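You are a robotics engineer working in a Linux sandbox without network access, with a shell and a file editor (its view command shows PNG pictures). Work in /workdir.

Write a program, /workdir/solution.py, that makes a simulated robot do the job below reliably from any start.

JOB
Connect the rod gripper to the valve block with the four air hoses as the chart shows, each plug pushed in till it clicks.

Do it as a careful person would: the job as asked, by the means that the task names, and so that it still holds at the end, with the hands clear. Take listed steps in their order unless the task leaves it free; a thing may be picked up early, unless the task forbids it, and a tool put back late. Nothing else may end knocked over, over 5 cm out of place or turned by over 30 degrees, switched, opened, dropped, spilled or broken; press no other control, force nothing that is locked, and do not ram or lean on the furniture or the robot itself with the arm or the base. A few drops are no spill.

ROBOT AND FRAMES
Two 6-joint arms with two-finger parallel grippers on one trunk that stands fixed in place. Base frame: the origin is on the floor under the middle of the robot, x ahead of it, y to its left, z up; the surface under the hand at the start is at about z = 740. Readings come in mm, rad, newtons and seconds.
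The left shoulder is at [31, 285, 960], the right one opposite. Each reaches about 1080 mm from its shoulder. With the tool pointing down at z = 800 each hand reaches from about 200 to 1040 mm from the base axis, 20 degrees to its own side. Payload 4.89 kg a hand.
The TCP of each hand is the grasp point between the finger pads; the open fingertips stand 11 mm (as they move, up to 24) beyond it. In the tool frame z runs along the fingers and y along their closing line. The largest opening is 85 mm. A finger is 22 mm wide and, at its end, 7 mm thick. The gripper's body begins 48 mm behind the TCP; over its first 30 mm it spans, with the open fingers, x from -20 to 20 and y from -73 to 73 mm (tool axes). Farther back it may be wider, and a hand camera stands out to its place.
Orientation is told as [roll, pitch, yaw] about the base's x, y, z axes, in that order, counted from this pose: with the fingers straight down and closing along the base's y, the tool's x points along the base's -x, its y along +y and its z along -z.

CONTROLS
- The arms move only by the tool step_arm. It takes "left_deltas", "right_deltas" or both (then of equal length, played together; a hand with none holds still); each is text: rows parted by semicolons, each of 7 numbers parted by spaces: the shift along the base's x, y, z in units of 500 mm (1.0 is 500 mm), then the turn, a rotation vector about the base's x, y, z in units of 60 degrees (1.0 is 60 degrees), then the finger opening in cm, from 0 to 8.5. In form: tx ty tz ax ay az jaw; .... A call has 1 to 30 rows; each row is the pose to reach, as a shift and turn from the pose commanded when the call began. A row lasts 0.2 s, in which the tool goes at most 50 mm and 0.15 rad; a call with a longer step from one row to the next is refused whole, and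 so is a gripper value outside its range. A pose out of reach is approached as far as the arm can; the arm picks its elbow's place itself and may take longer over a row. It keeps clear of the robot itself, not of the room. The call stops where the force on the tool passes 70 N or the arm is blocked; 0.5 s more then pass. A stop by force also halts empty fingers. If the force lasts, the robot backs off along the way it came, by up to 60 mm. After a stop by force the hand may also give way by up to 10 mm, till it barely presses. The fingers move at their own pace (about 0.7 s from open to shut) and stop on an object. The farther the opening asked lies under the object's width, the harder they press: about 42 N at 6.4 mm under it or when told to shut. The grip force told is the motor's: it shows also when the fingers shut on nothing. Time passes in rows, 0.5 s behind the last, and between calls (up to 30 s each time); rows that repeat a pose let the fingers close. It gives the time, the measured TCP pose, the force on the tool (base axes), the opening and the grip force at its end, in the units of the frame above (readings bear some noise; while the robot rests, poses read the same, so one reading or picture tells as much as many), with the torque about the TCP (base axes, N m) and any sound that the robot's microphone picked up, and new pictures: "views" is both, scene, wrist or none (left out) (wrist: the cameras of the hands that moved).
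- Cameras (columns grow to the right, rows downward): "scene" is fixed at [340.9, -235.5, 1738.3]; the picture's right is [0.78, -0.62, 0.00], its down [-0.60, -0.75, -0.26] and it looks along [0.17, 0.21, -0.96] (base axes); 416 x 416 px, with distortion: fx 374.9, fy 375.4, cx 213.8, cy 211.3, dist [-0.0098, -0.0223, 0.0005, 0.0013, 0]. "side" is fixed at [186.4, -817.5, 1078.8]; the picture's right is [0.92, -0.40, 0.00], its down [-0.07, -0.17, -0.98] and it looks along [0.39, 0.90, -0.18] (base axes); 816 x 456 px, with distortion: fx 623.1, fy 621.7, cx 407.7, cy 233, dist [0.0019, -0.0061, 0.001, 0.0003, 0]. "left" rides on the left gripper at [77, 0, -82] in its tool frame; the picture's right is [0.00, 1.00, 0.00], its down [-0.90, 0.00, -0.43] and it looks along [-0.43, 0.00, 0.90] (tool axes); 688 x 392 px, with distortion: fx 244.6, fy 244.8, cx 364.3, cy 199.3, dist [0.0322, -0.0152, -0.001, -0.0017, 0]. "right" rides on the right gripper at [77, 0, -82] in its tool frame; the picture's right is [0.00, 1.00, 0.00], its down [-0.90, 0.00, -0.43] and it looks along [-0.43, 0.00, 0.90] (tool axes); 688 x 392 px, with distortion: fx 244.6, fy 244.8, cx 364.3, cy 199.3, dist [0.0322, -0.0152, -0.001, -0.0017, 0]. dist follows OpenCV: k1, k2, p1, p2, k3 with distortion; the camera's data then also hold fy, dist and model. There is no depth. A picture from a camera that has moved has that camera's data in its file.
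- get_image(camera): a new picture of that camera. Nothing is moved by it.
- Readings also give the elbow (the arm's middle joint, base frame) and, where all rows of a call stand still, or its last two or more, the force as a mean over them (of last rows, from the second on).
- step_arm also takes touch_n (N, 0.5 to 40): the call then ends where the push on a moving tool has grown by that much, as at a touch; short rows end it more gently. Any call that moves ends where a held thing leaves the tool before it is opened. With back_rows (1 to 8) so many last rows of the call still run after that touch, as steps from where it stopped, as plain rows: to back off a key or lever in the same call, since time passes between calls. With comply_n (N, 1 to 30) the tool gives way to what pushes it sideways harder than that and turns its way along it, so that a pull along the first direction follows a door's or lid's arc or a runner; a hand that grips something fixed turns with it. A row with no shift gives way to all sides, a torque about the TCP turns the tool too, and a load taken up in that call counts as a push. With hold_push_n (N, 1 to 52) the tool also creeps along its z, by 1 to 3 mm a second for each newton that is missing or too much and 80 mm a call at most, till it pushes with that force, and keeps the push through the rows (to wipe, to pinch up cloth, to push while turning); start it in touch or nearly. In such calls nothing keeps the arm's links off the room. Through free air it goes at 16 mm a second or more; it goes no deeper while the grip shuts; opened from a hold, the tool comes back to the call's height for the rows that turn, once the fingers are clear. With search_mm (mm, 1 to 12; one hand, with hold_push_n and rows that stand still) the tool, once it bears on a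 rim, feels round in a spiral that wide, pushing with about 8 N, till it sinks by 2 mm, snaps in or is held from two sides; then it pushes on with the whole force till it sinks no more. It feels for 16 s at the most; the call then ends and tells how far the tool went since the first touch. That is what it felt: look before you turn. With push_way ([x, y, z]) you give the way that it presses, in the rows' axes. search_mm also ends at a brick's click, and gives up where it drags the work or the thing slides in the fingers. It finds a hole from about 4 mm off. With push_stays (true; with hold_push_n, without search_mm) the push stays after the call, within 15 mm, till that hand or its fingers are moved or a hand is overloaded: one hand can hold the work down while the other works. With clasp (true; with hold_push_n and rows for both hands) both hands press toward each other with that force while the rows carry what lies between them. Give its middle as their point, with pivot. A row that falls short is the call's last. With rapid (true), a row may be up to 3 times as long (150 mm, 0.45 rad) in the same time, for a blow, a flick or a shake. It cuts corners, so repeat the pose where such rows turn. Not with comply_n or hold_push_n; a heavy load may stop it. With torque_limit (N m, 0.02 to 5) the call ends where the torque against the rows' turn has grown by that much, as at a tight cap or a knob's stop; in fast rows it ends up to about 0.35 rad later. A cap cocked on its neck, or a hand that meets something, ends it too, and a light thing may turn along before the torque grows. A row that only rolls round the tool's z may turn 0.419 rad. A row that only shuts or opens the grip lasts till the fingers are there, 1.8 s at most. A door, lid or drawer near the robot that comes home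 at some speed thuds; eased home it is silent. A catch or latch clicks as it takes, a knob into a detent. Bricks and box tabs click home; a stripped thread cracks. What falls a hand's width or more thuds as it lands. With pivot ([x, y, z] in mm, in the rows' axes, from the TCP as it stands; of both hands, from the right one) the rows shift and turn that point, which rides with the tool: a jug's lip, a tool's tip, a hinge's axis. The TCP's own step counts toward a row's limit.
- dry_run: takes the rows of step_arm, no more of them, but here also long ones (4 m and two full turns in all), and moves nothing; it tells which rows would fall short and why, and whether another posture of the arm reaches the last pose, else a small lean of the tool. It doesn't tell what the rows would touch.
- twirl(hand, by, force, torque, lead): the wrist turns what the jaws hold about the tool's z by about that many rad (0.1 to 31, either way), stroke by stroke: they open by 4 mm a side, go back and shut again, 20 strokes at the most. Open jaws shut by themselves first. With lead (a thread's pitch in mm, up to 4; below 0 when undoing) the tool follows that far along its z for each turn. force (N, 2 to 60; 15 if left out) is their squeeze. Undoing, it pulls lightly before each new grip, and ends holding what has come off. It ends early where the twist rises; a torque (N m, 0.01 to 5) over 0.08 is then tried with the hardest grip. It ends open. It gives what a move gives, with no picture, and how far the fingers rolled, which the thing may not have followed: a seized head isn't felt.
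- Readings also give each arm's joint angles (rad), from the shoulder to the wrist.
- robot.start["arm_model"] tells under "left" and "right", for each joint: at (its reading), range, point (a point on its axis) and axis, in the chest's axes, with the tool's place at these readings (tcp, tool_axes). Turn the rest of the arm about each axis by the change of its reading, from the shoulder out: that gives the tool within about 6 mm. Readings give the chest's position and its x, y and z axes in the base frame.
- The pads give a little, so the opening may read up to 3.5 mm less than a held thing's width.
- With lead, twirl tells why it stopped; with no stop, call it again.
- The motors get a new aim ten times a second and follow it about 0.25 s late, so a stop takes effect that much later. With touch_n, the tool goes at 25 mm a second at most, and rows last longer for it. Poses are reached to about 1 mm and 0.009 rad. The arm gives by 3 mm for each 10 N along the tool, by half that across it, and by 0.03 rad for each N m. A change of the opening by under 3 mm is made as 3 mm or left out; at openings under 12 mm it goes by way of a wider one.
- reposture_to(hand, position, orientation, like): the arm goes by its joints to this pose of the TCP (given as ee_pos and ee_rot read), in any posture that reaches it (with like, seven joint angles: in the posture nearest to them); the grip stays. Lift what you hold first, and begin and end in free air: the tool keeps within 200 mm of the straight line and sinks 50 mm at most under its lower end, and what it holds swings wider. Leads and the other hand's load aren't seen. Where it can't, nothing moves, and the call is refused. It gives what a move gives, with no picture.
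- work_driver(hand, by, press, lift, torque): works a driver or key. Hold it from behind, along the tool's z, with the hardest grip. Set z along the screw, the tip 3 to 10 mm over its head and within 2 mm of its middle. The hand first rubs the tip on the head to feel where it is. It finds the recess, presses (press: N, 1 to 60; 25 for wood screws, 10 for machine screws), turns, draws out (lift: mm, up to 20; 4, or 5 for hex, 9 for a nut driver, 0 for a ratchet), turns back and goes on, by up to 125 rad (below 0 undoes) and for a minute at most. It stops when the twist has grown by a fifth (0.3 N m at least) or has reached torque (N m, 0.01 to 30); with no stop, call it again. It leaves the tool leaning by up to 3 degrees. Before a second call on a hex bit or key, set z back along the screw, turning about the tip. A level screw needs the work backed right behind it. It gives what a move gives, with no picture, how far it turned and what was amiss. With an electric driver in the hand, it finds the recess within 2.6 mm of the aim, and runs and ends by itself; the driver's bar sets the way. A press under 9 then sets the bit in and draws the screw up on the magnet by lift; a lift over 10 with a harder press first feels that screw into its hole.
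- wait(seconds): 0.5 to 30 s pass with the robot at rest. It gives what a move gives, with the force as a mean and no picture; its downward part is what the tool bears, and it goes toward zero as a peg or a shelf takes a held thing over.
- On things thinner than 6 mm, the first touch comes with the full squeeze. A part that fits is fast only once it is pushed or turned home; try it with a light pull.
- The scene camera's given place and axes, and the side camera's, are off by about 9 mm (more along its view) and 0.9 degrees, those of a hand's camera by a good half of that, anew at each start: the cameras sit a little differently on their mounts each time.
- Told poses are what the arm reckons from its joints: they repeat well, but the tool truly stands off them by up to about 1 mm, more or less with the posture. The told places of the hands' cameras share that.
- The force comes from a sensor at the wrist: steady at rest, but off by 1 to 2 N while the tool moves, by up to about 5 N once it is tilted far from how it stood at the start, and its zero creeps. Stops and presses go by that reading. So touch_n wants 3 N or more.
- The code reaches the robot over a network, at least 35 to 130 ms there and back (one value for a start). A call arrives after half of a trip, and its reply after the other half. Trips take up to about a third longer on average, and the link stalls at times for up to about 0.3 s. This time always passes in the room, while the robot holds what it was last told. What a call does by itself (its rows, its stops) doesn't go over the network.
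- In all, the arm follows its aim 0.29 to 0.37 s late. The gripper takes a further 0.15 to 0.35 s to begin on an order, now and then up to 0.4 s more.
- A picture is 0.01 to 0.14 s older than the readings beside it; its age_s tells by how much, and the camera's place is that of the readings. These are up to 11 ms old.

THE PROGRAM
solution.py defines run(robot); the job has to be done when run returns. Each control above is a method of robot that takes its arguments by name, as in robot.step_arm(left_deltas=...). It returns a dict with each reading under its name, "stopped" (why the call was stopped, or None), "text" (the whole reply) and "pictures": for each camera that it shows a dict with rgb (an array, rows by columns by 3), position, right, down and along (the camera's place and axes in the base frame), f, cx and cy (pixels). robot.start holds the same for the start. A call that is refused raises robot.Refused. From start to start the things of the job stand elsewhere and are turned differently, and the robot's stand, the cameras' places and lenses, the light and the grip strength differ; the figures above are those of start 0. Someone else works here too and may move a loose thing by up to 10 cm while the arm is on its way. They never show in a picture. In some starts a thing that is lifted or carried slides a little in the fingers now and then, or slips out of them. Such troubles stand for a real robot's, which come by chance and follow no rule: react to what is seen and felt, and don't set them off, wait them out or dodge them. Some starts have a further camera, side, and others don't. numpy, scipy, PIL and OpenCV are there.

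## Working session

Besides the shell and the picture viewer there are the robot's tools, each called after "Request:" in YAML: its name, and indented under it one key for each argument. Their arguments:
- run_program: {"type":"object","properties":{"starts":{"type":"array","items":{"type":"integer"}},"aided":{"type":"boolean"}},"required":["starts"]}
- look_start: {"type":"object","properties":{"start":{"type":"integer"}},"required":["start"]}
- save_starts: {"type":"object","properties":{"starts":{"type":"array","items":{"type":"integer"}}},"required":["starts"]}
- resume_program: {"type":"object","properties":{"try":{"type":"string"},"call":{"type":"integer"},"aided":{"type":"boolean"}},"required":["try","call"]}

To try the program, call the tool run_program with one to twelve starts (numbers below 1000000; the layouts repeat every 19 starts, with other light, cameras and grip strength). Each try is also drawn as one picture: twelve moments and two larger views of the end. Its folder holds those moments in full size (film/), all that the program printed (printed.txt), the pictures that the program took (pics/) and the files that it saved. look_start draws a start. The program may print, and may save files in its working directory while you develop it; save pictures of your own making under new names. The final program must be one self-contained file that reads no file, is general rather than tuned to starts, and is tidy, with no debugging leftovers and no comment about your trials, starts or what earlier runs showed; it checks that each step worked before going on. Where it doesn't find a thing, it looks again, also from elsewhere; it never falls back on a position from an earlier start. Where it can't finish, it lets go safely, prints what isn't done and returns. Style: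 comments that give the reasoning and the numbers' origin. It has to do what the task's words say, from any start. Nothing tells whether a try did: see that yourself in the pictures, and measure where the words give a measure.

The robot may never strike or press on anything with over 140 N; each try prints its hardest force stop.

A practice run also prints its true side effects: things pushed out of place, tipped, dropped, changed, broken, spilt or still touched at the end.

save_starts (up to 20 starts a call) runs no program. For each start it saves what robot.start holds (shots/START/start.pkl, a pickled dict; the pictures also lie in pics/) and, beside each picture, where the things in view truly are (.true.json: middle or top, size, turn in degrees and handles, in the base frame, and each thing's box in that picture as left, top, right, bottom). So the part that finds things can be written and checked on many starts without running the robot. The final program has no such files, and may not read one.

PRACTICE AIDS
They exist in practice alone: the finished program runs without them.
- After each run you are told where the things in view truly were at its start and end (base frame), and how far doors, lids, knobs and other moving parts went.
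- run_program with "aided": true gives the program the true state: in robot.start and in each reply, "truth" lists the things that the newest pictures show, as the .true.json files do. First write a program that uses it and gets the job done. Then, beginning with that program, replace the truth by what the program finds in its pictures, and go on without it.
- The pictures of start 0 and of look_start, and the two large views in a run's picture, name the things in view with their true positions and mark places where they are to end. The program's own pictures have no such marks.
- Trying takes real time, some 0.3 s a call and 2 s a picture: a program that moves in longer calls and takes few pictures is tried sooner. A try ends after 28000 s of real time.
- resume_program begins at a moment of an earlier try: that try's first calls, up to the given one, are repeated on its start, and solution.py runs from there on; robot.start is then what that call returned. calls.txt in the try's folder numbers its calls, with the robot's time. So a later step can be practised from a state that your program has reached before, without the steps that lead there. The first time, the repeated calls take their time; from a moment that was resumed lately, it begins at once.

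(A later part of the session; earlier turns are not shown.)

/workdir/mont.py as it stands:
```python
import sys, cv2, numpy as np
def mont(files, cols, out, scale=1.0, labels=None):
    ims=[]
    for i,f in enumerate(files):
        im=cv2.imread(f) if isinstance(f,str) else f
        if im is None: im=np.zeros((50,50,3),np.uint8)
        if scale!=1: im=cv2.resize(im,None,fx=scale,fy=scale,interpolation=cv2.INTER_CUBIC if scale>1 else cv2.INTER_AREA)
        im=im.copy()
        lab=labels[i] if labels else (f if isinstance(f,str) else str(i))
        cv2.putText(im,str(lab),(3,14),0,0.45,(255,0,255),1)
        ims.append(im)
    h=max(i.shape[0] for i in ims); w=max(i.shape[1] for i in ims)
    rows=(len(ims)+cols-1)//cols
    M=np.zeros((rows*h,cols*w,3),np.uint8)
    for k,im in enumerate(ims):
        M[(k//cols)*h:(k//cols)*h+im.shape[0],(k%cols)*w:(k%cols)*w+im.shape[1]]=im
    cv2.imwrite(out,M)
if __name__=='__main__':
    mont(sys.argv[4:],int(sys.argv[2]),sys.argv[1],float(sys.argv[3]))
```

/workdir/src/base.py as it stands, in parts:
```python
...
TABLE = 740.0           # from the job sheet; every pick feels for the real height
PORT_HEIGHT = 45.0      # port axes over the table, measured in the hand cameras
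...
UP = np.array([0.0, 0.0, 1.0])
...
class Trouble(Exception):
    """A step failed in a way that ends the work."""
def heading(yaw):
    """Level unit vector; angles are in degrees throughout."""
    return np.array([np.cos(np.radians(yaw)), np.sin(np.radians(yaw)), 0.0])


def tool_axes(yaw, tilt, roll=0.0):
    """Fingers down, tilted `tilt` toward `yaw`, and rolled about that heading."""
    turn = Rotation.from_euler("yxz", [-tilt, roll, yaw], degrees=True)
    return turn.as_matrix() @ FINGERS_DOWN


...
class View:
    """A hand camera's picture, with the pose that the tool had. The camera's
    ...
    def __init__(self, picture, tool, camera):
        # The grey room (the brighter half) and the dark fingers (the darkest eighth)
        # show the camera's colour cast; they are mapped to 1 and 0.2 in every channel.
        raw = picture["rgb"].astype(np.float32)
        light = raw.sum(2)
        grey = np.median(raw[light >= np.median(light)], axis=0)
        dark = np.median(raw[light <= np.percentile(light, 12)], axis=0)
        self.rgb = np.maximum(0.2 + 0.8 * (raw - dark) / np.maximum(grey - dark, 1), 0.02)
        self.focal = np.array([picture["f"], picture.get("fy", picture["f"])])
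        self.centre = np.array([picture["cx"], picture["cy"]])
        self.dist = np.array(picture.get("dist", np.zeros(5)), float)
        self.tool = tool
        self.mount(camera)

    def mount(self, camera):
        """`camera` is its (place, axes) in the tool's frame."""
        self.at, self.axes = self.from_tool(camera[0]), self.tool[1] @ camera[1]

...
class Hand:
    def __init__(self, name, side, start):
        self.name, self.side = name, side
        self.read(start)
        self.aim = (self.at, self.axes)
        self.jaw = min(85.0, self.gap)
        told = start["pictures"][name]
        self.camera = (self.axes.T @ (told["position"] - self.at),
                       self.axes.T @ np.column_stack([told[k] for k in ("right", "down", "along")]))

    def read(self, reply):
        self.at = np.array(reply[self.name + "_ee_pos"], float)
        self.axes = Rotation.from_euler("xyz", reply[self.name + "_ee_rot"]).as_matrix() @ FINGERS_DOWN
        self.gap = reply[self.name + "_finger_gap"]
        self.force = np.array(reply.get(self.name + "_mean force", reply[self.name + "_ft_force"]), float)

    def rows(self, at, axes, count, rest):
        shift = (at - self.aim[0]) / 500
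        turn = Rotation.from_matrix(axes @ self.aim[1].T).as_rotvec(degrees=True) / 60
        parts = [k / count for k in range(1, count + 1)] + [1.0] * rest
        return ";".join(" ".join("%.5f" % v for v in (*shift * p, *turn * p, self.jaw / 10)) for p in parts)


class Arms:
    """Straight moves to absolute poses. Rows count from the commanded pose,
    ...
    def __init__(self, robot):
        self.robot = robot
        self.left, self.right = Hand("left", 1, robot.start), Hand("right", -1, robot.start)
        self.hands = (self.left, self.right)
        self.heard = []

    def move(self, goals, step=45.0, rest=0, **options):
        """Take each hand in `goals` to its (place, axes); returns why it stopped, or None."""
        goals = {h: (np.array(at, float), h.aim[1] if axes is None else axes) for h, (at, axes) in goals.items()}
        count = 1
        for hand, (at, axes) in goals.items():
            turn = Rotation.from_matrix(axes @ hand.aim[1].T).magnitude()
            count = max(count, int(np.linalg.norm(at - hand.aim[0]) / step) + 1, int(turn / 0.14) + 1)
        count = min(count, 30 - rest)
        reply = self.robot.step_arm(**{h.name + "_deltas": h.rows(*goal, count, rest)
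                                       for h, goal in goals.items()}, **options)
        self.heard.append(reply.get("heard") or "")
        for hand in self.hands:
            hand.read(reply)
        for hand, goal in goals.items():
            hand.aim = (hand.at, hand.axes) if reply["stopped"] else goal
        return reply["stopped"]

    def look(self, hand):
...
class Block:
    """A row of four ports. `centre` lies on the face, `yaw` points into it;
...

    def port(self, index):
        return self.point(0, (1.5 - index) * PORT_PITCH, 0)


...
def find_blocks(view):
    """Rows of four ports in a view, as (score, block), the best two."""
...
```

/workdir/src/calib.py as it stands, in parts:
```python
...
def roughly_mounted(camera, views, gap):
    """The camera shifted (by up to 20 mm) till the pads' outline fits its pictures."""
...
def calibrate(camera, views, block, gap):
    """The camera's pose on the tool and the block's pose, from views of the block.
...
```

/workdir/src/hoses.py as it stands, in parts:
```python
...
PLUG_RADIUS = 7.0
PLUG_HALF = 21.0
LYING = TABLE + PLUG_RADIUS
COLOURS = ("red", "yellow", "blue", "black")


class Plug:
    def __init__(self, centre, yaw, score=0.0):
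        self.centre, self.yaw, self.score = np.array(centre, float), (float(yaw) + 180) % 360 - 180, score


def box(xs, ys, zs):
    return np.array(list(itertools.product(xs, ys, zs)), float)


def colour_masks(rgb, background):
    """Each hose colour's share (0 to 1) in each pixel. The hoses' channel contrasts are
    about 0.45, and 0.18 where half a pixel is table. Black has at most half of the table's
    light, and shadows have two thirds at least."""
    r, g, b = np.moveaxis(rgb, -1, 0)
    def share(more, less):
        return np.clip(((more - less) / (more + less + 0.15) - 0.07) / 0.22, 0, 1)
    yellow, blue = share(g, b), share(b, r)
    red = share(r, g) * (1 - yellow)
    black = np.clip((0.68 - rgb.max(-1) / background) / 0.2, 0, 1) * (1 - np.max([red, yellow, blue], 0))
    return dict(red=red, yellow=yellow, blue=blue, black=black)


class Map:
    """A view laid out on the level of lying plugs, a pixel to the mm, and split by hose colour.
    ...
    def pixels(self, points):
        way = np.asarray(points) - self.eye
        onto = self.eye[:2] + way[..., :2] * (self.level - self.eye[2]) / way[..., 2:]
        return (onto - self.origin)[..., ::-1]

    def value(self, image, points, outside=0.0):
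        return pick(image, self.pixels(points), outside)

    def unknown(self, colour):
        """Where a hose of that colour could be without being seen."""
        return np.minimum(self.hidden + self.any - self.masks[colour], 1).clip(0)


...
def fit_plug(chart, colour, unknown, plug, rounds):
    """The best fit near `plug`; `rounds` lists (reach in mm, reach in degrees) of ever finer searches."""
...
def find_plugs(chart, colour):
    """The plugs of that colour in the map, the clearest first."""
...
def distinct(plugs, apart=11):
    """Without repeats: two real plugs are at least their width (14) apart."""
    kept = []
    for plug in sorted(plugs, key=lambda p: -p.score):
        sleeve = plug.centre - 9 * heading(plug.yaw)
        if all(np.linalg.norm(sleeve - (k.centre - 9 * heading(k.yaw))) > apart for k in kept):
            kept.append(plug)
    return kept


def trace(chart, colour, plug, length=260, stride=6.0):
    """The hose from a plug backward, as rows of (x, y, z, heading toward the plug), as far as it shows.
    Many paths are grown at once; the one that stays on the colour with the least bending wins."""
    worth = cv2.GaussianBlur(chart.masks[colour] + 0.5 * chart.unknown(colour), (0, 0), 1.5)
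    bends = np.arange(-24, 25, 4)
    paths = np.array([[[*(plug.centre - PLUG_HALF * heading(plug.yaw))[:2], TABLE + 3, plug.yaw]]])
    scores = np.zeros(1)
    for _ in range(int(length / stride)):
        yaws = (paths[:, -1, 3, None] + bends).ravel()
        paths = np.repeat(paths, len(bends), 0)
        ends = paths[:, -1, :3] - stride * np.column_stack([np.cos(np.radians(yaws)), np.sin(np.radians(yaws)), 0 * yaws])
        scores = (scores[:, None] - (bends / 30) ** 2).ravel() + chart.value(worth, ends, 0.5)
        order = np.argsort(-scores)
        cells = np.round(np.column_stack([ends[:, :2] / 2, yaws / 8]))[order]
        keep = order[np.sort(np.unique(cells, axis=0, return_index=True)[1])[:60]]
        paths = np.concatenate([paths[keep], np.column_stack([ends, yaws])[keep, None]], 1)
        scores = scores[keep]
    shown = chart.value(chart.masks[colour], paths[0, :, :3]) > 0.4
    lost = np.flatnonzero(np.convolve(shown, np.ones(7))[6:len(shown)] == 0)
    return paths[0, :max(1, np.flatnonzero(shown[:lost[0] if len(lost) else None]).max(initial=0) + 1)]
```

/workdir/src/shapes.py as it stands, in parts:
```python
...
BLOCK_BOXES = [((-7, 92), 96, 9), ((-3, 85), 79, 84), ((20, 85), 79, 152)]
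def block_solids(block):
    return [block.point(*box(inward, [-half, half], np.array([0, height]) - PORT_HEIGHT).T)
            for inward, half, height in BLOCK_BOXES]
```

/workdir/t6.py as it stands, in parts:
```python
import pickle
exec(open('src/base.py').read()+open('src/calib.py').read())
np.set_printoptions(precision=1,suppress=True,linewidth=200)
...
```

```bash
cd /workdir
python3 - <<'E'
s=open('src/base.py').read()
s=s.replace("""        for hand, goal in goals.items():
            hand.aim = (hand.at, hand.axes) if reply["stopped"] else goal
        return reply["stopped"]
""","""        stopped = reply["stopped"]
        for hand, (at, axes) in goals.items():
            # After a stop, or at the end of its reach, the arm counts on from where it is.
            short = np.linalg.norm(hand.at - at) > 8 or Rotation.from_matrix(axes @ hand.axes.T).magnitude() > 0.1
            hand.aim = (hand.at, hand.axes) if reply["stopped"] or short else (at, axes)
            stopped = stopped or ("fell short" if short else None)
        return stopped

    def reaches(self, hand, at, axes):
        reply = self.robot.dry_run(**{hand.name + "_deltas": hand.rows(at, axes, 1, 0)})
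        return "every row is in reach" in reply["text"]

    def other(self, hand):
        return self.right if hand is self.left else self.left
""")
s=s.replace("""        self.heard.append(reply.get("heard") or "")
""","""        self.heard += reply.get("heard") or ""
""").replace("self.heard = []",'self.heard = ""')
s=s.replace("""        self.jaw = min(85.0, self.gap)
""","""        self.jaw = min(85.0, self.gap)
        self.holding = False
""")
s=s.replace("np.percentile(light, 12)","np.percentile(light, 10)").replace("the darkest eighth","the darkest tenth")
open('src/base.py','w').write(s)
E
cat > src/chart.py <<'E'


def read_chart(*args):
    return dict(blue=(0, 2), yellow=(1, 0), red=(2, 3), black=(3, 1))
E
cat >> src/shapes.py <<'E'


def hits_block(blocks, at, axes, gap, margin=4.0):
    """Whether a hand in this pose would come within `margin` of a block."""
    points = np.vstack([(share * part[:, None] + (1 - share) * part).reshape(-1, 3)
                        for part in gripper_solids(at, axes, gap) for share in (0.25, 0.5)])
    for block in blocks:
        inward, left, up = block.local(points).T
        for (front, back), half, height in BLOCK_BOXES:
            if np.any((inward > front - margin) & (inward < back + margin)
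                      & (abs(left) < half + margin) & (up + PORT_HEIGHT < height + margin)):
                return True
    return False
E
python3 - <<'E'
s=open('src/base.py').read()
s=s.replace("""    def port(self, index):
""","""    def local(self, points):
        return (points - self.centre) @ np.column_stack([heading(self.yaw), heading(self.yaw + 90), UP])

    def port(self, index):
""")
open('src/base.py','w').write(s)
s=open('src/hoses.py').read()
s=s.replace("chart","ground")
s=s.replace("""        self.centre, self.yaw, self.score = np.array(centre, float), (float(yaw) + 180) % 360 - 180, score
""","""        self.centre, self.yaw, self.score = np.array(centre, float), (float(yaw) + 180) % 360 - 180, score

    def point(self, along, left=0.0):
        along, left = (np.asarray(v, float)[..., None] for v in (along, left))
        return self.centre + along * heading(self.yaw) + left * heading(self.yaw + 90)
""")
s=s.replace("""        sleeve = plug.centre - 9 * heading(plug.yaw)
        if all(np.linalg.norm(sleeve - (k.centre - 9 * heading(k.yaw))) > apart for k in kept):""","""        if all(np.linalg.norm(plug.point(-9) - other.point(-9)) > apart for other in kept):""")
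s=s.replace("(plug.centre - PLUG_HALF * heading(plug.yaw))[:2]","plug.point(-PLUG_HALF)[:2]")
s=s.replace("np.clip((0.68 - rgb.max(-1) / background) / 0.2, 0, 1)","np.clip((0.64 - rgb.max(-1) / background) / 0.16, 0, 1)")
s+='''

def clutter(ground, but):
    """Where something lies or may lie: hoses, hidden ground, and the plugs' metal ends,
    which no colour shows. The metal end of the plug `but` is left out."""
    taken = ((ground.any > 0.6) | (ground.hidden > 0)).astype(np.uint8)
    for colour in COLOURS:
        for plug in find_plugs(ground, colour):
            if plug.score > CLEAR_FIT and np.linalg.norm(plug.centre - but.centre) > 8:
                for reach, half in ((9, 7), (PLUG_HALF, 3.5)):
                    corners = plug.point(*box([0, reach], [-half, half], [0]).T[:2])
                    cv2.fillConvexPoly(taken, cv2.convexHull(np.round(ground.pixels(corners)).astype(np.int32)), 1)
    return taken.astype(np.float32)


def finger_room(ground, taken, spot, radius):
    """How far from a round thing's axis the table is free on both sides (25 at most), over a pad's width."""
    across = np.arange(radius + 2.5, 25.1, 0.5)
    along = np.arange(-12, 12.1)[:, None]
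    used = sum(ground.value(taken, spot.point(along, side * across), 1).sum(0) for side in (-1, 1))
    # Specks and shadows of less than 8 square mm are let pass.
    return across[min(np.searchsorted(np.cumsum(used) * 0.5, 8), len(across) - 1)]
'''
s=s.replace('''COLOURS = ("red", "yellow", "blue", "black")
''','''COLOURS = ("red", "yellow", "blue", "black")
CLEAR_FIT = 0.72        # free plugs fit to 0.75 and better, bends and crossings to 0.7 at most
''')
open('src/hoses.py','w').write(s)
E
cat > src/work.py <<'E'


# --------------------------------------------------------------------- the job
GRIP_TILT = 15.0        # keeps the hand's body behind the plug, away from the block
HIGH = TABLE + 190      # TCP height that clears the blocks' tops (152) with the fingertips (24)
CARRY = TABLE + 100     # TCP height that takes a held plug over seated ones
APART = 220.0           # between the hands: their widths (150) and their lean


def grip_pose(spot, depth=20.5):
    """The hand's pose that has `spot` (a place and heading) on the pads, `depth` beyond the TCP.
    The shut fingertips end at 24; at 20.5 they stay 1 mm over the table on a lying plug."""
    axes = tool_axes(spot.yaw, GRIP_TILT)
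    return spot.centre - depth * axes[:, 2], axes


def sleeve_of(plug):
    return Plug(plug.point(-8), plug.yaw)


class Job:
    def __init__(self, robot):
        self.arms = Arms(robot)
        self.blocks = {}        # hand: the block on its side
        self.middle = None      # a Block midway between the two
        self.ports = {}         # colour: {hand: port index}
        self.seated = set()     # (colour, hand)

    # ------------------------------------------------------------- getting about
    def go(self, hand, at, axes=None, **options):
        return self.arms.move({hand: (at, axes)}, **options)

    def rise(self, hand, height):
        if hand.aim[0][2] < height - 5:
            self.go(hand, [*hand.aim[0][:2], height])

    def give_way(self, hand, place):
        """Take `hand` to its own side of `place`, so that the other hand can work there."""
        at = hand.aim[0].copy()
        gap = APART if hand.holding else APART + 80
        if hand.side * (at[1] - place[1]) > gap - 10:
            return
        self.rise(hand, CARRY if hand.holding else HIGH)
        at[0] = min(at[0], self.middle.centre[0] - 90)
        at[1:] = place[1] + hand.side * gap, CARRY if hand.holding else HIGH + 30
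        self.go(hand, at, tool_axes(self.middle.yaw, GRIP_TILT), step=25 if hand.holding else 45)

    def travel(self, hand, at, axes):
        """Take an empty hand to a pose in free air, over everything on the way."""
        self.give_way(self.arms.other(hand), at)
        if np.linalg.norm((at - hand.aim[0])[:2]) > 70:
            self.rise(hand, HIGH)
            if at[2] < HIGH - 50:
                self.go(hand, [*at[:2], HIGH], axes)
        return self.go(hand, at, axes, rest=2)

    # ------------------------------------------------------------------ looking
    def find_the_blocks(self):
        arms = self.arms
        first = {hand: View(arms.robot.start["pictures"][hand.name], (hand.at, hand.axes), hand.camera)
                 for hand in arms.hands}
        # Places about the middle of the arms' reach from which the whole table shows.
        for x, shift in ((400, 0), (430, 110), (430, -110), (330, 50), (520, -50)):
            arms.move({hand: ([x, shift + hand.side * 200, 1010], tool_axes(0, 30)) for hand in arms.hands}, rest=2)
            views = {hand: arms.look(hand) for hand in arms.hands}
            found = []
            for hand, view in views.items():
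                hand.camera = roughly_mounted(hand.camera, [first[hand], view], hand.gap)
                view.mount(hand.camera)
                found += find_blocks(view)
            found = [block for score, block in sorted(found, key=lambda entry: -entry[0]) if score > 0.09]
            found = found[:1] + [b for b in found if np.linalg.norm(b.centre - found[0].centre) > 150][:1]
            if len(found) == 2 and self.measure(sorted(found, key=lambda b: -b.centre[1]), views):
                return
        raise Trouble("the two blocks were not found")

    def measure(self, blocks, survey):
        """Each hand measures the block on its side, and its own camera with it."""
        arms = self.arms
        views = {hand: [survey[hand]] for hand in arms.hands}
        for inward, out, up, yaw, tilt in ((-110, 20, 120, 0, 35), (-60, 50, 70, -15, 35),
                                           (-75, 10, 60, 0, 20), (-130, 10, 75, 0, 30)):
            arms.move({hand: (block.point(inward, hand.side * out, up), tool_axes(block.yaw + hand.side * yaw, tilt))
                       for hand, block in zip(arms.hands, blocks)}, rest=2)
            for hand in arms.hands:
                views[hand].append(arms.look(hand))
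        fits = [calibrate(hand.camera, views[hand], block, hand.gap) for hand, block in zip(arms.hands, blocks)]
        if None in fits:
            return False
        for hand, (camera, block) in zip(arms.hands, fits):
            hand.camera, self.blocks[hand] = camera, block
        left, right = self.blocks.values()
        self.middle = Block((left.centre + right.centre) / 2, (left.yaw + right.yaw) / 2)
        return True

    def solids(self, looking):
        """Everything of known shape that a hand's camera may have in front of the table."""
        other = self.arms.other(looking)
        solids = gripper_solids(looking.at, looking.axes, looking.gap)[:4] + gripper_solids(other.at, other.axes, other.gap)
        for block in self.blocks.values():
            solids += block_solids(block)
        for colour, hand in self.seated:
            block = self.blocks[hand]
            solids.append(block.port(self.ports[colour][hand]) - block.centre
                          + block.point(*box([-33, 0], [-8, 8], [-8, 8]).T))
        if other.holding:
            solids.append(other.at + box([-35, 35], [-9, 9], [5, 40]) @ other.axes.T)
        return solids

    def ground(self, hand, centre, half):
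        return Map(self.arms.look(hand), self.solids(hand), centre, half)

    def overview(self, colours, inward=-50, left=0, spread=160):
        """The loose plugs of these colours as seen from high up by the free hands, each with its hose."""
        hands = [hand for hand in self.arms.hands if not hand.holding]
        goals = {hand: (self.middle.point(inward, left + hand.side * spread, 195), tool_axes(self.middle.yaw, -18))
                 for hand in hands}
        for hand in hands:
            hand.jaw = 85
            self.rise(hand, HIGH)
        if len(hands) == 1:
            self.give_way(self.arms.other(hands[0]), goals[hands[0]][0])
        self.arms.move(goals, rest=2)
        found = {colour: [] for colour in colours}
        for hand in hands:
            ground = self.ground(hand, hand.at, 420)
            for colour in colours:
                for plug in find_plugs(ground, colour):
                    # The table in front of the chart, which is as colourful as the hoses.
                    if -340 < self.middle.local(plug.centre)[0] < 110:
                        plug.hose = trace(ground, colour, plug)
                        # Of two sightings the one from more nearly above is the truer.
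                        plug.score -= 2e-4 * np.linalg.norm((plug.centre - ground.eye)[:2])
                        found[colour].append(plug)
        return {colour: distinct(plugs) for colour, plugs in found.items()}

    def search(self, colour, count):
        """The `count` loose plugs of a hose, looked for from several places."""
        seen = []
        for inward, left, spread in ((-50, 0, 160), (-10, 0, 280), (-150, 60, 140), (-50, -120, 140), (-50, 120, 140)):
            seen = distinct(seen + self.overview([colour], inward, left, spread)[colour])
            if len(seen) >= count and seen[count - 1].score > CLEAR_FIT - 0.04:
                break
        if len(seen) < count:
            raise Trouble("a plug of the %s hose was not found" % colour)
        return seen[:count]

    def look_down(self, hand, colour, guess):
        """The map from right above a plug, where heights can't mislead, and the plug in it (or None)."""
        axes = tool_axes(np.clip(guess.yaw, -60, 60), -12)
        for looking in (hand, self.arms.other(hand)):
            at = guess.point(-35) + 250 * UP - axes @ looking.camera[0]
            if not looking.holding and self.arms.reaches(looking, at, axes):
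                break
        else:
            looking = hand
        looking.jaw = 28
        self.travel(looking, at, axes)
        ground = self.ground(looking, guess.point(-35), 230)
        # Nearness to the expected place tells the plug from its twin.
        def merit(plug):
            return plug.score - 0.004 * min(np.linalg.norm(plug.centre - guess.centre), 60)
        plug = max(find_plugs(ground, colour), key=merit, default=None)
        if plug is None or plug.score < (0.5 if np.linalg.norm(plug.centre - guess.centre) < 8 else CLEAR_FIT):
            return ground, None
        return ground, plug

    # ----------------------------------------------------------------- handling
    def pinch(self, hand, at, axes, width):
        """Go down the last stretch by touch and shut the fingers. Whether they hold something that wide."""
        self.go(hand, at + 14 * UP, axes, rest=1)
        self.go(hand, at, axes, step=1.5, touch_n=5)
        # A fingertip on another hose stops 6 mm early.
        if hand.at[2] < at[2] + 3:
            opening, hand.jaw = hand.jaw, 0
            self.go(hand, hand.aim[0], rest=3)
            if width - 3.5 < hand.gap < width + 1.5:
                return True
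            hand.jaw = opening
            self.go(hand, hand.aim[0], rest=3)
        self.rise(hand, CARRY)
        return False

    def grasp(self, hand, colour, plug, room):
        # A finger is 7 thick; it is to pass midway between the plug and what lies next to it.
        hand.jaw = float(np.clip(room, 18, 25))
        at, axes = grip_pose(sleeve_of(plug))
        self.travel(hand, at + 38 * UP, axes)
        ground = self.ground(hand, plug.centre, 70)
        near = fit_plug(ground, colour, ground.unknown(colour), plug, [(6, 12), (2, 4), (0.8, 2)])
        self.note("hover", colour, plug, near)
        if near.score < 0.6:
            return False
        at, axes = grip_pose(sleeve_of(near))
        hand.holding = self.pinch(hand, at + 0.5 * UP, axes, 2 * PLUG_RADIUS)
        if hand.holding:
            self.rise(hand, CARRY)
        return hand.holding

    def pull_free(self, hand, colour, ground, taken, plug):
        """Take the hose behind a plug that can't be grasped, and lay it where there is room."""
        hose = trace(ground, colour, plug)
        spots = [Plug(row[:3], hose[max(k - 2, 0):k + 3, 3].mean()) for k, row in enumerate(hose)]
        def hindrance(k):
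            blocked = hits_block(self.blocks.values(), *grip_pose(spots[k]), 18) or abs(spots[k].yaw) > 110
            return 6 * k + 25 * max(17 - finger_room(ground, taken, spots[k], 3), 0) + 1000 * blocked
        if len(spots) < 4:
            return plug
        k = min(range(2, len(spots)), key=hindrance)
        spot = spots[k]
        # The hose itself goes along, so it isn't in its own way.
        rest = taken.copy()
        line = np.round(ground.pixels(np.vstack([plug.point([9, -9]), hose[:k + 8, :3]]))).astype(np.int32)
        cv2.polylines(rest, [line[:2]], False, 0, 19)
        cv2.polylines(rest, [line[1:]], False, 0, 11)
        free = cv2.distanceTransform((1 - cv2.morphologyEx(rest, cv2.MORPH_OPEN, np.ones((3, 3)))).astype(np.uint8), cv2.DIST_L2, 3)
        shifts = box(np.arange(-110, 21, 5), np.arange(-90, 91, 5), [0])
        room = ground.value(free, plug.point(np.arange(-20, 6, 5))[:, None] + shifts).min(0)
        backward = -shifts @ heading(spot.yaw)
        sideways = shifts @ heading(spot.yaw + 90)
        depth = self.middle.local(plug.centre + shifts)[:, 0]
        # A plug follows a pull along its hose from any distance, but sideways only on a short end.
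        cost = (8 * np.maximum(30 - room, 0) + 0.5 * abs(backward) + abs(sideways) * (0.3 + k / 10)
                - 0.15 * hand.side * sideways + 2 * np.maximum(-backward, 0)
                + 3 * np.maximum(depth + 75, 0) + 3 * np.maximum(-260 - depth, 0)
                + 5 * np.maximum(35 - np.linalg.norm(shifts, axis=1), 0))
        shift = shifts[cost.argmin()]
        self.note("pull", colour, plug, spot, shift)
        at, axes = grip_pose(Plug([*spot.centre[:2], LYING], spot.yaw))
        if not self.arms.reaches(hand, at, axes) and not self.arms.other(hand).holding:
            hand = self.arms.other(hand)
        hand.jaw = 17
        self.travel(hand, at + 38 * UP, axes)
        if not self.pinch(hand, at + 0.3 * UP, axes, 6):
            return plug
        for place in (at + 14 * UP, at + shift + 14 * UP, at + shift + 2 * UP):
            if self.go(hand, place, step=5, touch_n=8):
                break
        self.let_go(hand)
        return Plug(plug.centre + (hand.at - at) * [1, 1, 0], plug.yaw)

    def let_go(self, hand):
        hand.jaw, hand.holding = hand.gap + 11, False
        self.go(hand, hand.aim[0], rest=3)
        self.go(hand, hand.aim[0] + 40 * UP, step=15)

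    def fetch(self, hand, colour, guess):
        """Try to get the plug expected at `guess` into the hand."""
        for _ in range(5):
            ground, plug = self.look_down(hand, colour, guess)
            if plug is None:
                return False
            taken = clutter(ground, plug)
            room = finger_room(ground, taken, sleeve_of(plug), PLUG_RADIUS)
            pose = grip_pose(sleeve_of(plug))
            self.note("plug", colour, plug, room)
            if room >= 17 and not hits_block(self.blocks.values(), *pose, 25) and self.arms.reaches(hand, *pose):
                if self.grasp(hand, colour, plug, room):
                    return True
                guess = plug
            else:
                guess = self.pull_free(hand, colour, ground, taken, plug)
        return False

    def port_pose(self, hand, colour, depth, rise=0.0):
        """The hand's pose with the held plug's tip `depth` inside its port."""
        block = self.blocks[hand]
        port = block.port(self.ports[colour][hand])
        return grip_pose(sleeve_of(Plug(port + (depth - PLUG_HALF) * heading(block.yaw) + rise * UP, block.yaw)))

    def insert(self, hand, colour):
        arms = self.arms
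        self.go(hand, *self.port_pose(hand, colour, -22, 10), step=15)
        for rise in (0, 3, -3, 6, -6):
            self.go(hand, *self.port_pose(hand, colour, -5, rise), step=8, rest=2)
            self.note("before", colour, hand)
            self.go(hand, *self.port_pose(hand, colour, 12, rise), step=0.6, touch_n=5)
            depth = (hand.at - self.port_pose(hand, colour, 0)[0]) @ heading(self.blocks[hand].yaw)
            self.note("probe", colour, depth)
            if depth < 3:
                continue
            arms.heard = ""
            self.go(hand, *self.port_pose(hand, colour, 21, rise), step=1.5, touch_n=30)
            self.note("pushed", colour, (hand.at - self.port_pose(hand, colour, 0)[0]) @ heading(self.blocks[hand].yaw))
            if "snap" in arms.heard:
                self.seated.add((colour, hand))
                self.let_go(hand)
                return True
            break
        self.go(hand, *self.port_pose(hand, colour, -15), step=3)
        return False

    def lay_down(self, hand):
        at = hand.aim[0].copy()
        at[0] = min(at[0], self.middle.centre[0] - 110)
        self.go(hand, at, step=15)
        self.go(hand, [*at[:2], LYING + 35], step=15)
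        self.go(hand, [*at[:2], LYING + 21], step=1.5, touch_n=4)
        self.let_go(hand)

    def connect(self, colour, plugs):
        """One go at a hose: take its loose ends in hand, and put them into their ports."""
        arms = self.arms
        hands = [hand for hand in arms.hands if (colour, hand) not in self.seated]
        if len(hands) == 2:
            # Followed from its left end, a hose that lies in a U turns left, crossed or not.
            def leftness(plug):
                return plug.hose[-1, 3] - plug.hose[0, 3]
            twist = leftness(plugs[0]) - leftness(plugs[1])
            if (twist if abs(twist) > 40 else plugs[0].centre[1] - plugs[1].centre[1]) < 0:
                plugs = plugs[::-1]
        ends = dict(zip(hands, plugs))
        # The farther hand goes first, since it then gives way toward its own side.
        for hand in sorted(hands, key=lambda h: h.side * (ends[h].centre[1] - self.middle.centre[1])):
            if not self.fetch(hand, colour, ends[hand]):
                if not arms.other(hand).holding or not self.fetch(hand, colour, self.search(colour, 1)[0]):
                    break
        for hand in [hand for hand in arms.hands if hand.holding]:
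            other = arms.other(hand)
            at, axes = self.port_pose(hand, colour, -45, 35)
            goals = {hand: (at, axes)}
            if other.holding:
                beside = self.port_pose(other, colour, -45, 35)[0]
                beside[1] = at[1] + other.side * max(other.side * (beside[1] - at[1]), APART)
                goals[other] = (beside, axes)
            else:
                self.give_way(other, at)
            arms.move(goals, step=20)
            if not self.insert(hand, colour):
                self.lay_down(hand)

    def loose(self, colour):
        return sum((colour, hand) not in self.seated for hand in self.arms.hands)

    def work(self):
        self.find_the_blocks()
        self.ports = {colour: dict(zip(self.arms.hands, ports)) for colour, ports in read_chart().items()}
        for _ in range(10):
            todo = [colour for colour in self.ports if self.loose(colour)]
            if not todo:
                return
            found = self.overview(todo)
            # Hoses in front of the ports go first, before seated ones hang over them.
            def turn(colour):
                plugs = found[colour][:self.loose(colour)]
                if len(plugs) < self.loose(colour) or plugs[-1].score < CLEAR_FIT - 0.04:
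                    return 1000
                return abs(np.mean([self.middle.local(plug.centre)[1] for plug in plugs]))
            colour = min(todo, key=turn)
            count = self.loose(colour)
            self.connect(colour, found[colour][:count] if turn(colour) < 1000 else self.search(colour, count))

    def note(self, *args):
        pass


def run(robot):
    job = Job(robot)
    try:
        job.work()
    except Trouble as trouble:
        print("Stopped:", trouble)
    for hand in job.arms.hands:
        if hand.holding:
            job.lay_down(hand)
    job.overview([])
    print("seated", len(job.seated))
E
cat > src/dev.py <<'E'


# ---- development logging (not part of the final program)
import pickle, sys, traceback
LOG = dict(views=[], moves=[], notes=[])
_look, _move, _run = Arms.look, Arms.move, run
def _who():
    return [f.name for f in traceback.extract_stack() if f.name in Job.__dict__][-3:]
class _Spy:
    def __init__(s, r): s.r = r; s.n = 0; s.last = None
    def __getattr__(s, k):
        a = getattr(s.r, k)
        if k in ("step_arm", "get_image", "dry_run", "wait"):
            def f(**kw):
                s.n += 1; s.last = a(**kw); return s.last
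            return f
        return a
def look(self, hand):
    v = _look(self, hand); r = self.robot.last; p = r["pictures"][hand.name]
    pic = {k: x for k, x in p.items() if k != "rgb"}; pic["png"] = cv2.imencode(".png", p["rgb"])[1]
    o = self.other(hand)
    LOG["views"].append(dict(n=self.robot.n, who=_who(), cam=hand.name, pic=pic, tool=(hand.at, hand.axes), camera=hand.camera, gap=hand.gap,
                             truth=r.get("truth"), holding=hand.holding, other=(o.at, o.axes, o.gap, o.holding),
                             seated=[(c, h.name) for c, h in JOB.seated], blocks=[(b.centre, b.yaw) for b in JOB.blocks.values()]))
    return v
def move(self, goals, **kw):
    s = _move(self, goals, **kw); r = self.robot.last
    LOG["moves"].append(dict(n=self.robot.n, who=_who(), stopped=s, heard=r.get("heard"), kw=kw, t=r["time"],
        hands={h.name: (np.array(g[0], float), h.at, h.force, h.gap) for h, g in goals.items()}))
    if (s and "touch_n" not in kw) or (r.get("heard") and r.get("heard") != "snap"):
        LOG["notes"].append(f"{self.robot.n} !! {_who()} stopped {s} heard {r.get('heard')}")
    return s
def note(self, tag, *a):
    def f(x):
        if isinstance(x, Plug): return "(%.1f %.1f %.0f s%.2f)" % (*x.centre[:2], x.yaw, x.score)
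        if isinstance(x, Hand):
            self.arms.look(x); return x.name
        if isinstance(x, (float, np.floating)): return "%.2f" % x
        if isinstance(x, np.ndarray): return str(np.round(x, 1).tolist())
        return str(x)
    LOG["notes"].append(" ".join([str(self.arms.robot.n), tag] + [f(x) for x in a]))
_init = Job.__init__
def init(self, robot):
    global JOB
    JOB = self; _init(self, robot)
Arms.look, Arms.move, Job.note, Job.__init__ = look, move, note, init
def run(robot):
    try:
        _run(_Spy(robot))
    finally:
        pickle.dump(LOG, open("log.pkl", "wb")); open("notes.txt", "w").write("\n".join(LOG["notes"]) + "\n")
E
cat > build.sh <<'E'
#!/bin/sh
cd /workdir; cat src/base.py src/calib.py src/chart.py src/hoses.py src/shapes.py src/work.py > solution.py
[ "$1" = dev ] && cat src/dev.py >> solution.py
python3 -m pyflakes solution.py 2>/dev/null || python3 -m py_compile solution.py
E
chmod +x build.sh; ./build.sh dev
```

```text
(no output)
```

Request:
run_program:
  starts: [0,1,2]
  aided: true

```text
start 0: the program ran to its end; ended at 1151 s after 800 calls; force stops 0; side effects: none; picture: runs/008_start0/film.png
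truly, at the start (base frame, mm): blue air hose middle [420.0, -87.0, 745.0]; blue hose plug middle [552.0, -45.0, 747.0], turned -82.0 degrees; blue hose plug middle [553.0, -92.0, 747.0], turned -81.0 degrees; yellow air hose middle [499.0, 233.0, 743.0]; yellow hose plug middle [634.0, 217.0, 747.0], turned -106.0 degrees; yellow hose plug middle [623.0, 176.0, 747.0], turned -106.0 degrees; red air hose middle [435.0, 65.0, 743.0]; red hose plug middle [569.0, 40.0, 747.0], turned -109.0 degrees; red hose plug middle [555.0, 0.0, 747.0], turned -109.0 degrees; black air hose middle [455.0, -151.0, 745.0]; black hose plug middle [582.0, -194.0, 747.0], turned -117.0 degrees; black hose plug middle [573.0, -210.0, 747.0], turned -109.0 degrees; hose chart middle [896.0, -37.0, 928.0], turned -87.0 degrees
truly, at the end (base frame, mm): blue air hose middle [488.0, -89.0, 757.0]; blue hose plug middle [511.0, 106.0, 748.0], turned -23.0 degrees; blue hose plug middle [657.0, -181.0, 786.0], turned -91.0 degrees; yellow air hose middle [499.0, 233.0, 743.0]; yellow hose plug middle [634.0, 217.0, 747.0], turned -106.0 degrees; yellow hose plug middle [623.0, 176.0, 747.0], turned -106.0 degrees; red air hose middle [505.0, 0.0, 753.0]; red hose plug middle [657.0, 43.0, 786.0], turned -90.0 degrees; red hose plug middle [595.0, -125.0, 747.0], turned -129.0 degrees; black air hose middle [446.0, -63.0, 745.0]; black hose plug middle [570.0, 11.0, 747.0], turned -81.0 degrees; black hose plug middle [583.0, -148.0, 747.0], turned -114.0 degrees; hose chart middle [896.0, -37.0, 928.0], turned -87.0 degrees
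seated 2

start 1: the program ran to its end; ended at 1396 s after 938 calls; force stops 0; side effects: none; picture: runs/008_start1/film.png
truly, at the start (base frame, mm): blue air hose middle [461.0, -104.0, 745.0]; blue hose plug middle [597.0, -100.0, 747.0], turned -97.0 degrees; blue hose plug middle [591.0, -141.0, 747.0], turned -98.0 degrees; yellow air hose middle [409.0, 173.0, 743.0]; yellow hose plug middle [534.0, 120.0, 747.0], turned -122.0 degrees; yellow hose plug middle [512.0, 84.0, 747.0], turned -122.0 degrees; red air hose middle [455.0, -43.0, 745.0]; red hose plug middle [588.0, -8.0, 747.0], turned -84.0 degrees; red hose plug middle [589.0, -48.0, 747.0], turned -83.0 degrees; black air hose middle [380.0, -224.0, 743.0]; black hose plug middle [515.0, -229.0, 747.0], turned -101.0 degrees; black hose plug middle [507.0, -270.0, 747.0], turned -101.0 degrees; hose chart middle [890.0, 65.0, 928.0], turned -85.0 degrees
truly, at the end (base frame, mm): blue air hose middle [468.0, 51.0, 745.0]; blue hose plug middle [587.0, 140.0, 747.0], turned -71.0 degrees; blue hose plug middle [610.0, -10.0, 747.0], turned -101.0 degrees; yellow air hose middle [410.0, 177.0, 743.0]; yellow hose plug middle [546.0, 145.0, 747.0], turned -112.0 degrees; yellow hose plug middle [511.0, 82.0, 747.0], turned -124.0 degrees; red air hose middle [454.0, -115.0, 744.0]; red hose plug middle [570.0, 15.0, 749.0], turned -51.0 degrees; red hose plug middle [582.0, -224.0, 747.0], turned -115.0 degrees; black air hose middle [378.0, -227.0, 743.0]; black hose plug middle [513.0, -230.0, 747.0], turned -100.0 degrees; black hose plug middle [507.0, -270.0, 747.0], turned -101.0 degrees; hose chart middle [890.0, 65.0, 928.0], turned -85.0 degrees
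seated 0

start 2: the program ran to its end; ended at 1245 s after 833 calls; force stops 0; side effects: none; picture: runs/008_start2/film.png
truly, at the start (base frame, mm): blue air hose middle [320.0, -156.0, 746.0]; blue hose plug middle [438.0, -115.0, 747.0], turned -62.0 degrees; blue hose plug middle [460.0, -150.0, 747.0], turned -63.0 degrees; yellow air hose middle [364.0, 203.0, 743.0]; yellow hose plug middle [484.0, 139.0, 747.0], turned -127.0 degrees; yellow hose plug middle [458.0, 105.0, 747.0], turned -127.0 degrees; red air hose middle [308.0, -8.0, 743.0]; red hose plug middle [439.0, 28.0, 747.0], turned -84.0 degrees; red hose plug middle [444.0, -14.0, 747.0], turned -84.0 degrees; black air hose middle [266.0, -218.0, 743.0]; black hose plug middle [391.0, -200.0, 747.0], turned -95.0 degrees; black hose plug middle [408.0, -233.0, 747.0], turned -90.0 degrees; hose chart middle [799.0, -80.0, 928.0], turned -86.0 degrees
truly, at the end (base frame, mm): blue air hose middle [339.0, -200.0, 755.0]; blue hose plug middle [464.0, -197.0, 749.0], turned -145.0 degrees; blue hose plug middle [466.0, -247.0, 747.0], turned 73.0 degrees; yellow air hose middle [347.0, -49.0, 745.0]; yellow hose plug middle [479.0, 32.0, 747.0], turned -66.0 degrees; yellow hose plug middle [478.0, -111.0, 747.0], turned -99.0 degrees; red air hose middle [439.0, -79.0, 766.0]; red hose plug middle [555.0, 43.0, 785.0], turned -89.0 degrees; red hose plug middle [554.0, -219.0, 786.0], turned -90.0 degrees; black air hose middle [258.0, -244.0, 743.0]; black hose plug middle [389.0, -256.0, 747.0], turned -108.0 degrees; black hose plug middle [387.0, -300.0, 747.0], turned -105.0 degrees; hose chart middle [799.0, -80.0, 928.0], turned -86.0 degrees
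seated 2
```

```bash
cd /workdir; head -50 runs/008_start1/notes.txt; echo; head -30 runs/008_start2/notes.txt
```

```text
24 plug red (589.2 -48.1 7 s0.97) 25.00
27 hover red (589.2 -48.1 7 s0.97) (589.3 -47.6 7 s0.95)
35 plug red (599.9 -14.4 29 s0.95) 9.50
35 pull red (599.9 -14.4 29 s0.95) (549.4 -40.6 23 s0.00) [-15.0, 35.0, 0.0]
47 plug red (595.6 -15.1 33 s0.95) 9.50
47 pull red (595.6 -15.1 33 s0.95) (508.7 -61.7 23 s0.00) [-45.0, 0.0, 0.0]
64 plug red (547.1 -8.7 42 s0.97) 9.50
64 pull red (547.1 -8.7 42 s0.97) (518.5 -35.2 43 s0.00) [-25.0, 25.0, 0.0]
72 plug red (546.7 -8.4 44 s0.96) 9.50
72 pull red (546.7 -8.4 44 s0.96) (523.0 -31.3 44 s0.00) [-25.0, 25.0, 0.0]
80 plug red (547.0 -8.4 44 s0.97) 10.50
80 pull red (547.0 -8.4 44 s0.97) (523.1 -31.1 44 s0.00) [-25.0, 25.0, 0.0]
96 plug red (517.2 20.7 58 s0.97) 25.00
99 hover red (517.2 20.7 58 s0.97) (517.1 20.1 58 s0.95)
106 before red left
108 probe red 1.33
109 before red left
111 probe red 2.83
112 before red left
114 probe red -0.37
115 before red left
117 probe red 0.03
118 before red left
120 probe red -0.17
131 before red right
133 probe red 1.38
134 before red right
136 probe red 3.38
137 pushed red 10.38
138 !! ['connect', 'insert', 'go'] stopped fell short heard None
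151 plug blue (568.5 -53.6 36 s0.93) 9.50
151 pull blue (568.5 -53.6 36 s0.93) (536.8 -76.4 37 s0.00) [20.0, -30.0, 0.0]
164 plug blue (592.4 -90.4 26 s0.97) 25.00
167 hover blue (592.4 -90.4 26 s0.97) (592.4 -90.4 26 s0.96)
171 !! ['grasp', 'rise', 'go'] stopped stopped in row 2 (right hand): the held thing left the tool; the commanded pose is now the measured one heard None
175 plug blue (567.6 -43.1 24 s0.94) 9.50
175 pull blue (567.6 -43.1 24 s0.94) (475.4 -78.6 16 s0.00) [-30.0, 35.0, 0.0]
187 plug blue (567.8 -42.5 24 s0.94) 9.50
187 pull blue (567.8 -42.5 24 s0.94) (475.8 -78.8 16 s0.00) [-30.0, 35.0, 0.0]
198 plug blue (567.9 -42.8 24 s0.95) 9.50
198 pull blue (567.9 -42.8 24 s0.95) (475.8 -79.0 17 s0.00) [-30.0, 35.0, 0.0]
214 plug blue (540.4 -7.7 30 s0.97) 25.00
217 hover blue (540.4 -7.7 30 s0.97) (540.4 -7.9 31 s0.97)
224 before blue left
226 probe blue 2.95
227 before blue left
229 probe blue 0.85
230 before blue left
232 probe blue 1.45
233 before blue left

24 plug red (442.9 -14.1 6 s0.97) 25.00
27 hover red (442.9 -14.1 6 s0.97) (442.7 -14.5 6 s0.96)
35 plug red (436.9 24.6 38 s0.95) 25.00
39 hover red (436.9 24.6 38 s0.95) (435.9 21.8 41 s0.95)
46 before red left
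48 probe red 0.84
49 before red left
51 probe red 0.84
52 before red left
54 probe red 0.44
55 before red left
57 probe red -1.06
58 before red left
60 probe red -0.86
71 before red right
73 probe red 3.40
74 pushed red 14.70
84 plug red (536.7 -89.8 15 s0.93) 25.00
88 hover red (536.7 -89.8 15 s0.93) (536.7 -89.6 15 s0.94)
95 before red left
97 probe red 2.94
98 before red left
100 probe red 0.84
101 before red left
103 probe red 1.34
104 before red left
106 probe red -0.06
107 before red left
109 probe red -0.06
123 plug red (514.8 -20.2 38 s0.93) 25.00
```

```bash
cd /workdir
cat > an.py <<'E'
import pickle,sys,os,glob
exec(''.join(open(f'/workdir/src/{n}.py').read() for n in('base','calib','chart','hoses','shapes','work')))
from mont import mont
np.set_printoptions(precision=1,suppress=True,linewidth=200)
def load(r,s): return pickle.load(open(f'/workdir/runs/{r:03d}_start{s}/log.pkl','rb'))
def view(l): return View(dict(l['pic'],rgb=cv2.imdecode(l['pic']['png'],1)),l['tool'],l['camera'])
def raw(l): return cv2.imdecode(l['pic']['png'],1)[...,::-1]
def at(L,n): return min(L['views'],key=lambda l:abs(l['n']-n))
def moves(L,a,b):
    for m in L['moves']:
        if a<=m['n']<=b:
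            print(m['n'],'t%.0f'%m['t'],[w for w in m['who'] if w!='go'][-1],*[f'{h[0]} {g} e{p-g} F{f} gap{gap}' for h,(g,p,f,gap) in m['hands'].items()],(m['stopped'] or '')[:28],m['heard'] or '')
def tplugs(l,c=''): return [t for t in l['truth'] or [] if 'plug' in t['name'] and c in t['name']]
PORTS=dict(blue=(0, 2), yellow=(1, 0), red=(2, 3), black=(3, 1))
def solids(l):
    S=gripper_solids(*l['tool'],l['gap'])[:4]+gripper_solids(*l['other'][:3])
    B=[Block(*b) for b in l['blocks']]
    for b in B:S+=block_solids(b)
    for c,h in l['seated']:
        b=B[h=='right'];S.append(b.port(PORTS[c][h=='right'])-b.centre+b.point(*box([-33,0],[-8,8],[-8,8]).T))
    return S
def gmap(l,half=230,centre=None):
    v=view(l);return Map(v,solids(l),v.at if centre is None else centre,half)
def show(m,taken=None):
    im=np.clip(m.rgb*170,0,255); im[m.hidden>0]*=[0.6,1,0.6]
    if taken is not None: im[(taken>0)&(m.hidden==0)]=im[(taken>0)&(m.hidden==0)]*0.6+[100,0,100]
    return np.ascontiguousarray(im.astype(np.uint8)[::-1,::-1,::-1])
E
python3 - <<'E'
from an import *
for s in (0,1,2):
  L=load(8,s);k=0
  for l in L['views']:
    if l['who'][-2:]==['insert','note'] or 'insert' in l['who']:
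        if l['n']-k>8:
            tip=l['tool'][0]+20.5*l['tool'][1][:,2]+[8,0,0]
            t=min(tplugs(l),key=lambda t:np.linalg.norm(tip-t['centre']))
            d=[n for n in L['notes'] if n.startswith(f"{l['n']+2} probe") or n.startswith(f"{l['n']+1} probe")]
            if l['n']<330:print(s,l['n'],l['cam'][0],t['name'][:4],'nominal',tip,'true',t['centre'],t['yaw'],t['tilt'],d)
        k=l['n']
L=load(8,1);moves(L,35,60);moves(L,104,112)
E
```

```text
0 46 l blue nominal [638.9 118.4 786. ] true [639.0, 119.0, 785.0] -90.0 90 ['47 probe blue 2.44']
0 69 r blue nominal [ 638.9 -181.2  785.3] true [638.0, -181.0, 785.0] -91.0 86 ['70 probe blue 1.52']
0 126 l blac nominal [639.1   5.  786.2] true [639.0, 5.0, 785.0] -90.0 89 ['127 probe black 1.17']
0 191 l blac nominal [638.8   4.4 785.7] true [637.0, 5.0, 787.0] -91.0 78 ['192 probe black 2.97']
0 208 r blac nominal [ 637.6 -143.4  785.4] true [640.0, -143.0, 784.0] -90.0 90 ['209 probe black -0.82']
0 247 l blue nominal [638.3 119.2 784.8] true [629.0, 119.0, 793.0] -89.0 84 ['248 probe blue 9.84']
1 107 l red  nominal [639.1  43.6 786. ] true [639.0, 43.0, 785.0] -89.0 89 ['108 probe red 1.33']
1 132 r red  nominal [ 639.  -218.1  785.5] true [639.0, -218.0, 785.0] -90.0 86 ['133 probe red 1.38']
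1 225 l blue nominal [638.9 119.1 785.7] true [639.0, 119.0, 786.0] -90.0 90 ['226 probe blue 2.95']
1 248 r red  nominal [ 638.5 -181.9  785.9] true [538.0, -127.0, 747.0] -147.0 90 ['249 probe blue 11.38']
1 317 l red  nominal [639.2  43.5 785.2] true [640.0, 43.0, 785.0] -91.0 90 ['318 probe red 1.93']
2 47 l red  nominal [539.4  42.5 784.8] true [540.0, 43.0, 785.0] -90.0 90 ['48 probe red 0.84']
2 72 r red  nominal [ 537.8 -219.3  785.4] true [539.0, -220.0, 785.0] -90.0 90 ['73 probe red 3.40']
2 96 l red  nominal [539.8  42.4 784.6] true [540.0, 43.0, 785.0] -90.0 90 ['97 probe red 2.94']
2 135 l red  nominal [539.1  42.5 785.2] true [539.0, 43.0, 785.0] -90.0 90 ['136 probe red 1.24']
2 190 l yell nominal [539.6 118.7 785.2] true [484.0, 139.0, 747.0] -127.0 90 ['191 probe blue 11.82']
2 202 r blue nominal [ 536.5 -181.1  785.4] true [538.0, -181.0, 785.0] -90.0 91 ['203 probe blue 2.36']
2 327 l blue nominal [538.3 118.8 784.7] true [539.0, 119.0, 785.0] -91.0 90 ['328 probe blue 0.52']
37 t42 give_way r [ 575.2 -262.7  840. ] e[ 0.2  0.  -0.2] F[ 0.2 -0.3  0.4] gap13.5  
38 t43 rise l [610.   2. 930.] e[-0.6  0.5 -0.6] F[ 0.3 -0.4 -0.4] gap17.2  
39 t45 travel l [544.5 -42.7 930. ] e[-0.3  0.4  0.5] F[-0.5  0.4 -0.5] gap17.2  
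40 t46 travel l [544.5 -42.7 804.8] e[0.3 0.1 0.1] F[-0.2  0.2 -0.4] gap17.2  
41 t48 pinch l [544.5 -42.7 781.1] e[0.  0.3 0.2] F[-0.3  0.5  0. ] gap17.2  
42 t50 pinch l [544.5 -42.7 767.1] e[-0.4  0.3  5.8] F[-1.   0.2  0.6] gap17.2 stopped in row 9 (left hand) 
43 t51 rise l [544.1 -42.4 840. ] e[ 0.3  0.1 -0.5] F[-0.5  1.1 -0.6] gap17.2  
45 t52 rise l [544.1 -42.4 930. ] e[ 0.2  0.1 -0.5] F[-0.3  0.5 -0.4] gap28.3  
46 t54 travel l [616.3   3.1 911.6] e[0.6 0.2 0.3] F[ 0.2 -0.6 -0.2] gap28.3  
49 t56 give_way r [ 575.2 -283.8  840. ] e[0.1 0.7 0.1] F[0.3 0.  0.2] gap13.5  
50 t57 rise l [616.3   3.1 930. ] e[ 0.6  0.3 -0.4] F[ 0.2 -0.6 -0.6] gap17.2  
51 t59 travel l [503.8 -63.8 930. ] e[ 0.2  0.3 -0.3] F[-0.1  0.1 -0.2] gap17.2  
52 t61 travel l [503.8 -63.8 804.8] e[-0.3 -0.1 -0.6] F[-0.2  0.3 -0.6] gap17.2  
53 t62 pinch l [503.8 -63.8 781.1] e[-0.3 -0.2 -0.1] F[-0.4  0.4 -0.2] gap17.2  
54 t64 pinch l [503.8 -63.8 767.1] e[-0.1 -0.1 -0. ] F[-0.1  0.4 -0.3] gap17.2  
55 t66 pinch l [503.8 -63.8 767.1] e[-0.2 -0.1 -0. ] F[-0.3  0.2 -0.2] gap5.2  
56 t68 pull_free l [503.8 -63.8 780.8] e[-0.2 -0.2 -0.5] F[-0.6  0.4 -0.8] gap5.2  
57 t70 pull_free l [458.8 -63.8 780.8] e[ 0.5 -0.  -0. ] F[ 0.2  0.7 -0.7] gap5.2  
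58 t72 pull_free l [458.8 -63.8 768.8] e[ 0.7  0.3 -0.5] F[-0.4  0.2 -0.2] gap5.2  
59 t74 let_go l [458.8 -63.8 768.8] e[ 0.8  0.3 -0.5] F[-0.4  0.3 -0.4] gap16.1  
60 t75 let_go l [458.8 -63.8 808.8] e[ 0.2  0.8 -0.7] F[-0.3  0.3 -0.6] gap16.1  
104 t132 connect l [586.3  43.  840.8] e[-0.1  0.2 -0.3] F[-0.9  0.3 -0.3] gap13.5 r [ 585.6 -219.3  840.7] e[-0.1  0.3 -0.5] F[ 0.2 -0.9 -0.7] gap13.5  
105 t134 insert l [609.3  43.1 815.8] e[-0.2  0.1  0.1] F[-0.9  0.2 -0.2] gap13.5  
106 t135 insert l [626.3  43.1 805.8] e[-0.5  0.4  0. ] F[-0.9  0.1 -0.3] gap13.5  
108 t139 insert l [643.3  43.2 805.8] e[-10.7  -0.4   0.7] F[-0.8  0.4 -0.2] gap13.5 stopped in row 14 (left hand 
109 t140 insert l [626.3  43.1 808.8] e[ 0.   0.8 -0.2] F[-0.7  0.5 -0.4] gap13.5  
111 t145 insert l [643.3  43.2 808.8] e[-9.2  0.2 -0.9] F[-1.9  0.3 -0.5] gap13.5 stopped in row 18 (left hand 
112 t146 insert l [626.3  43.1 802.8] e[-0.2  0.6  0.1] F[-0.5  0.5 -0.2] gap13.5  
```

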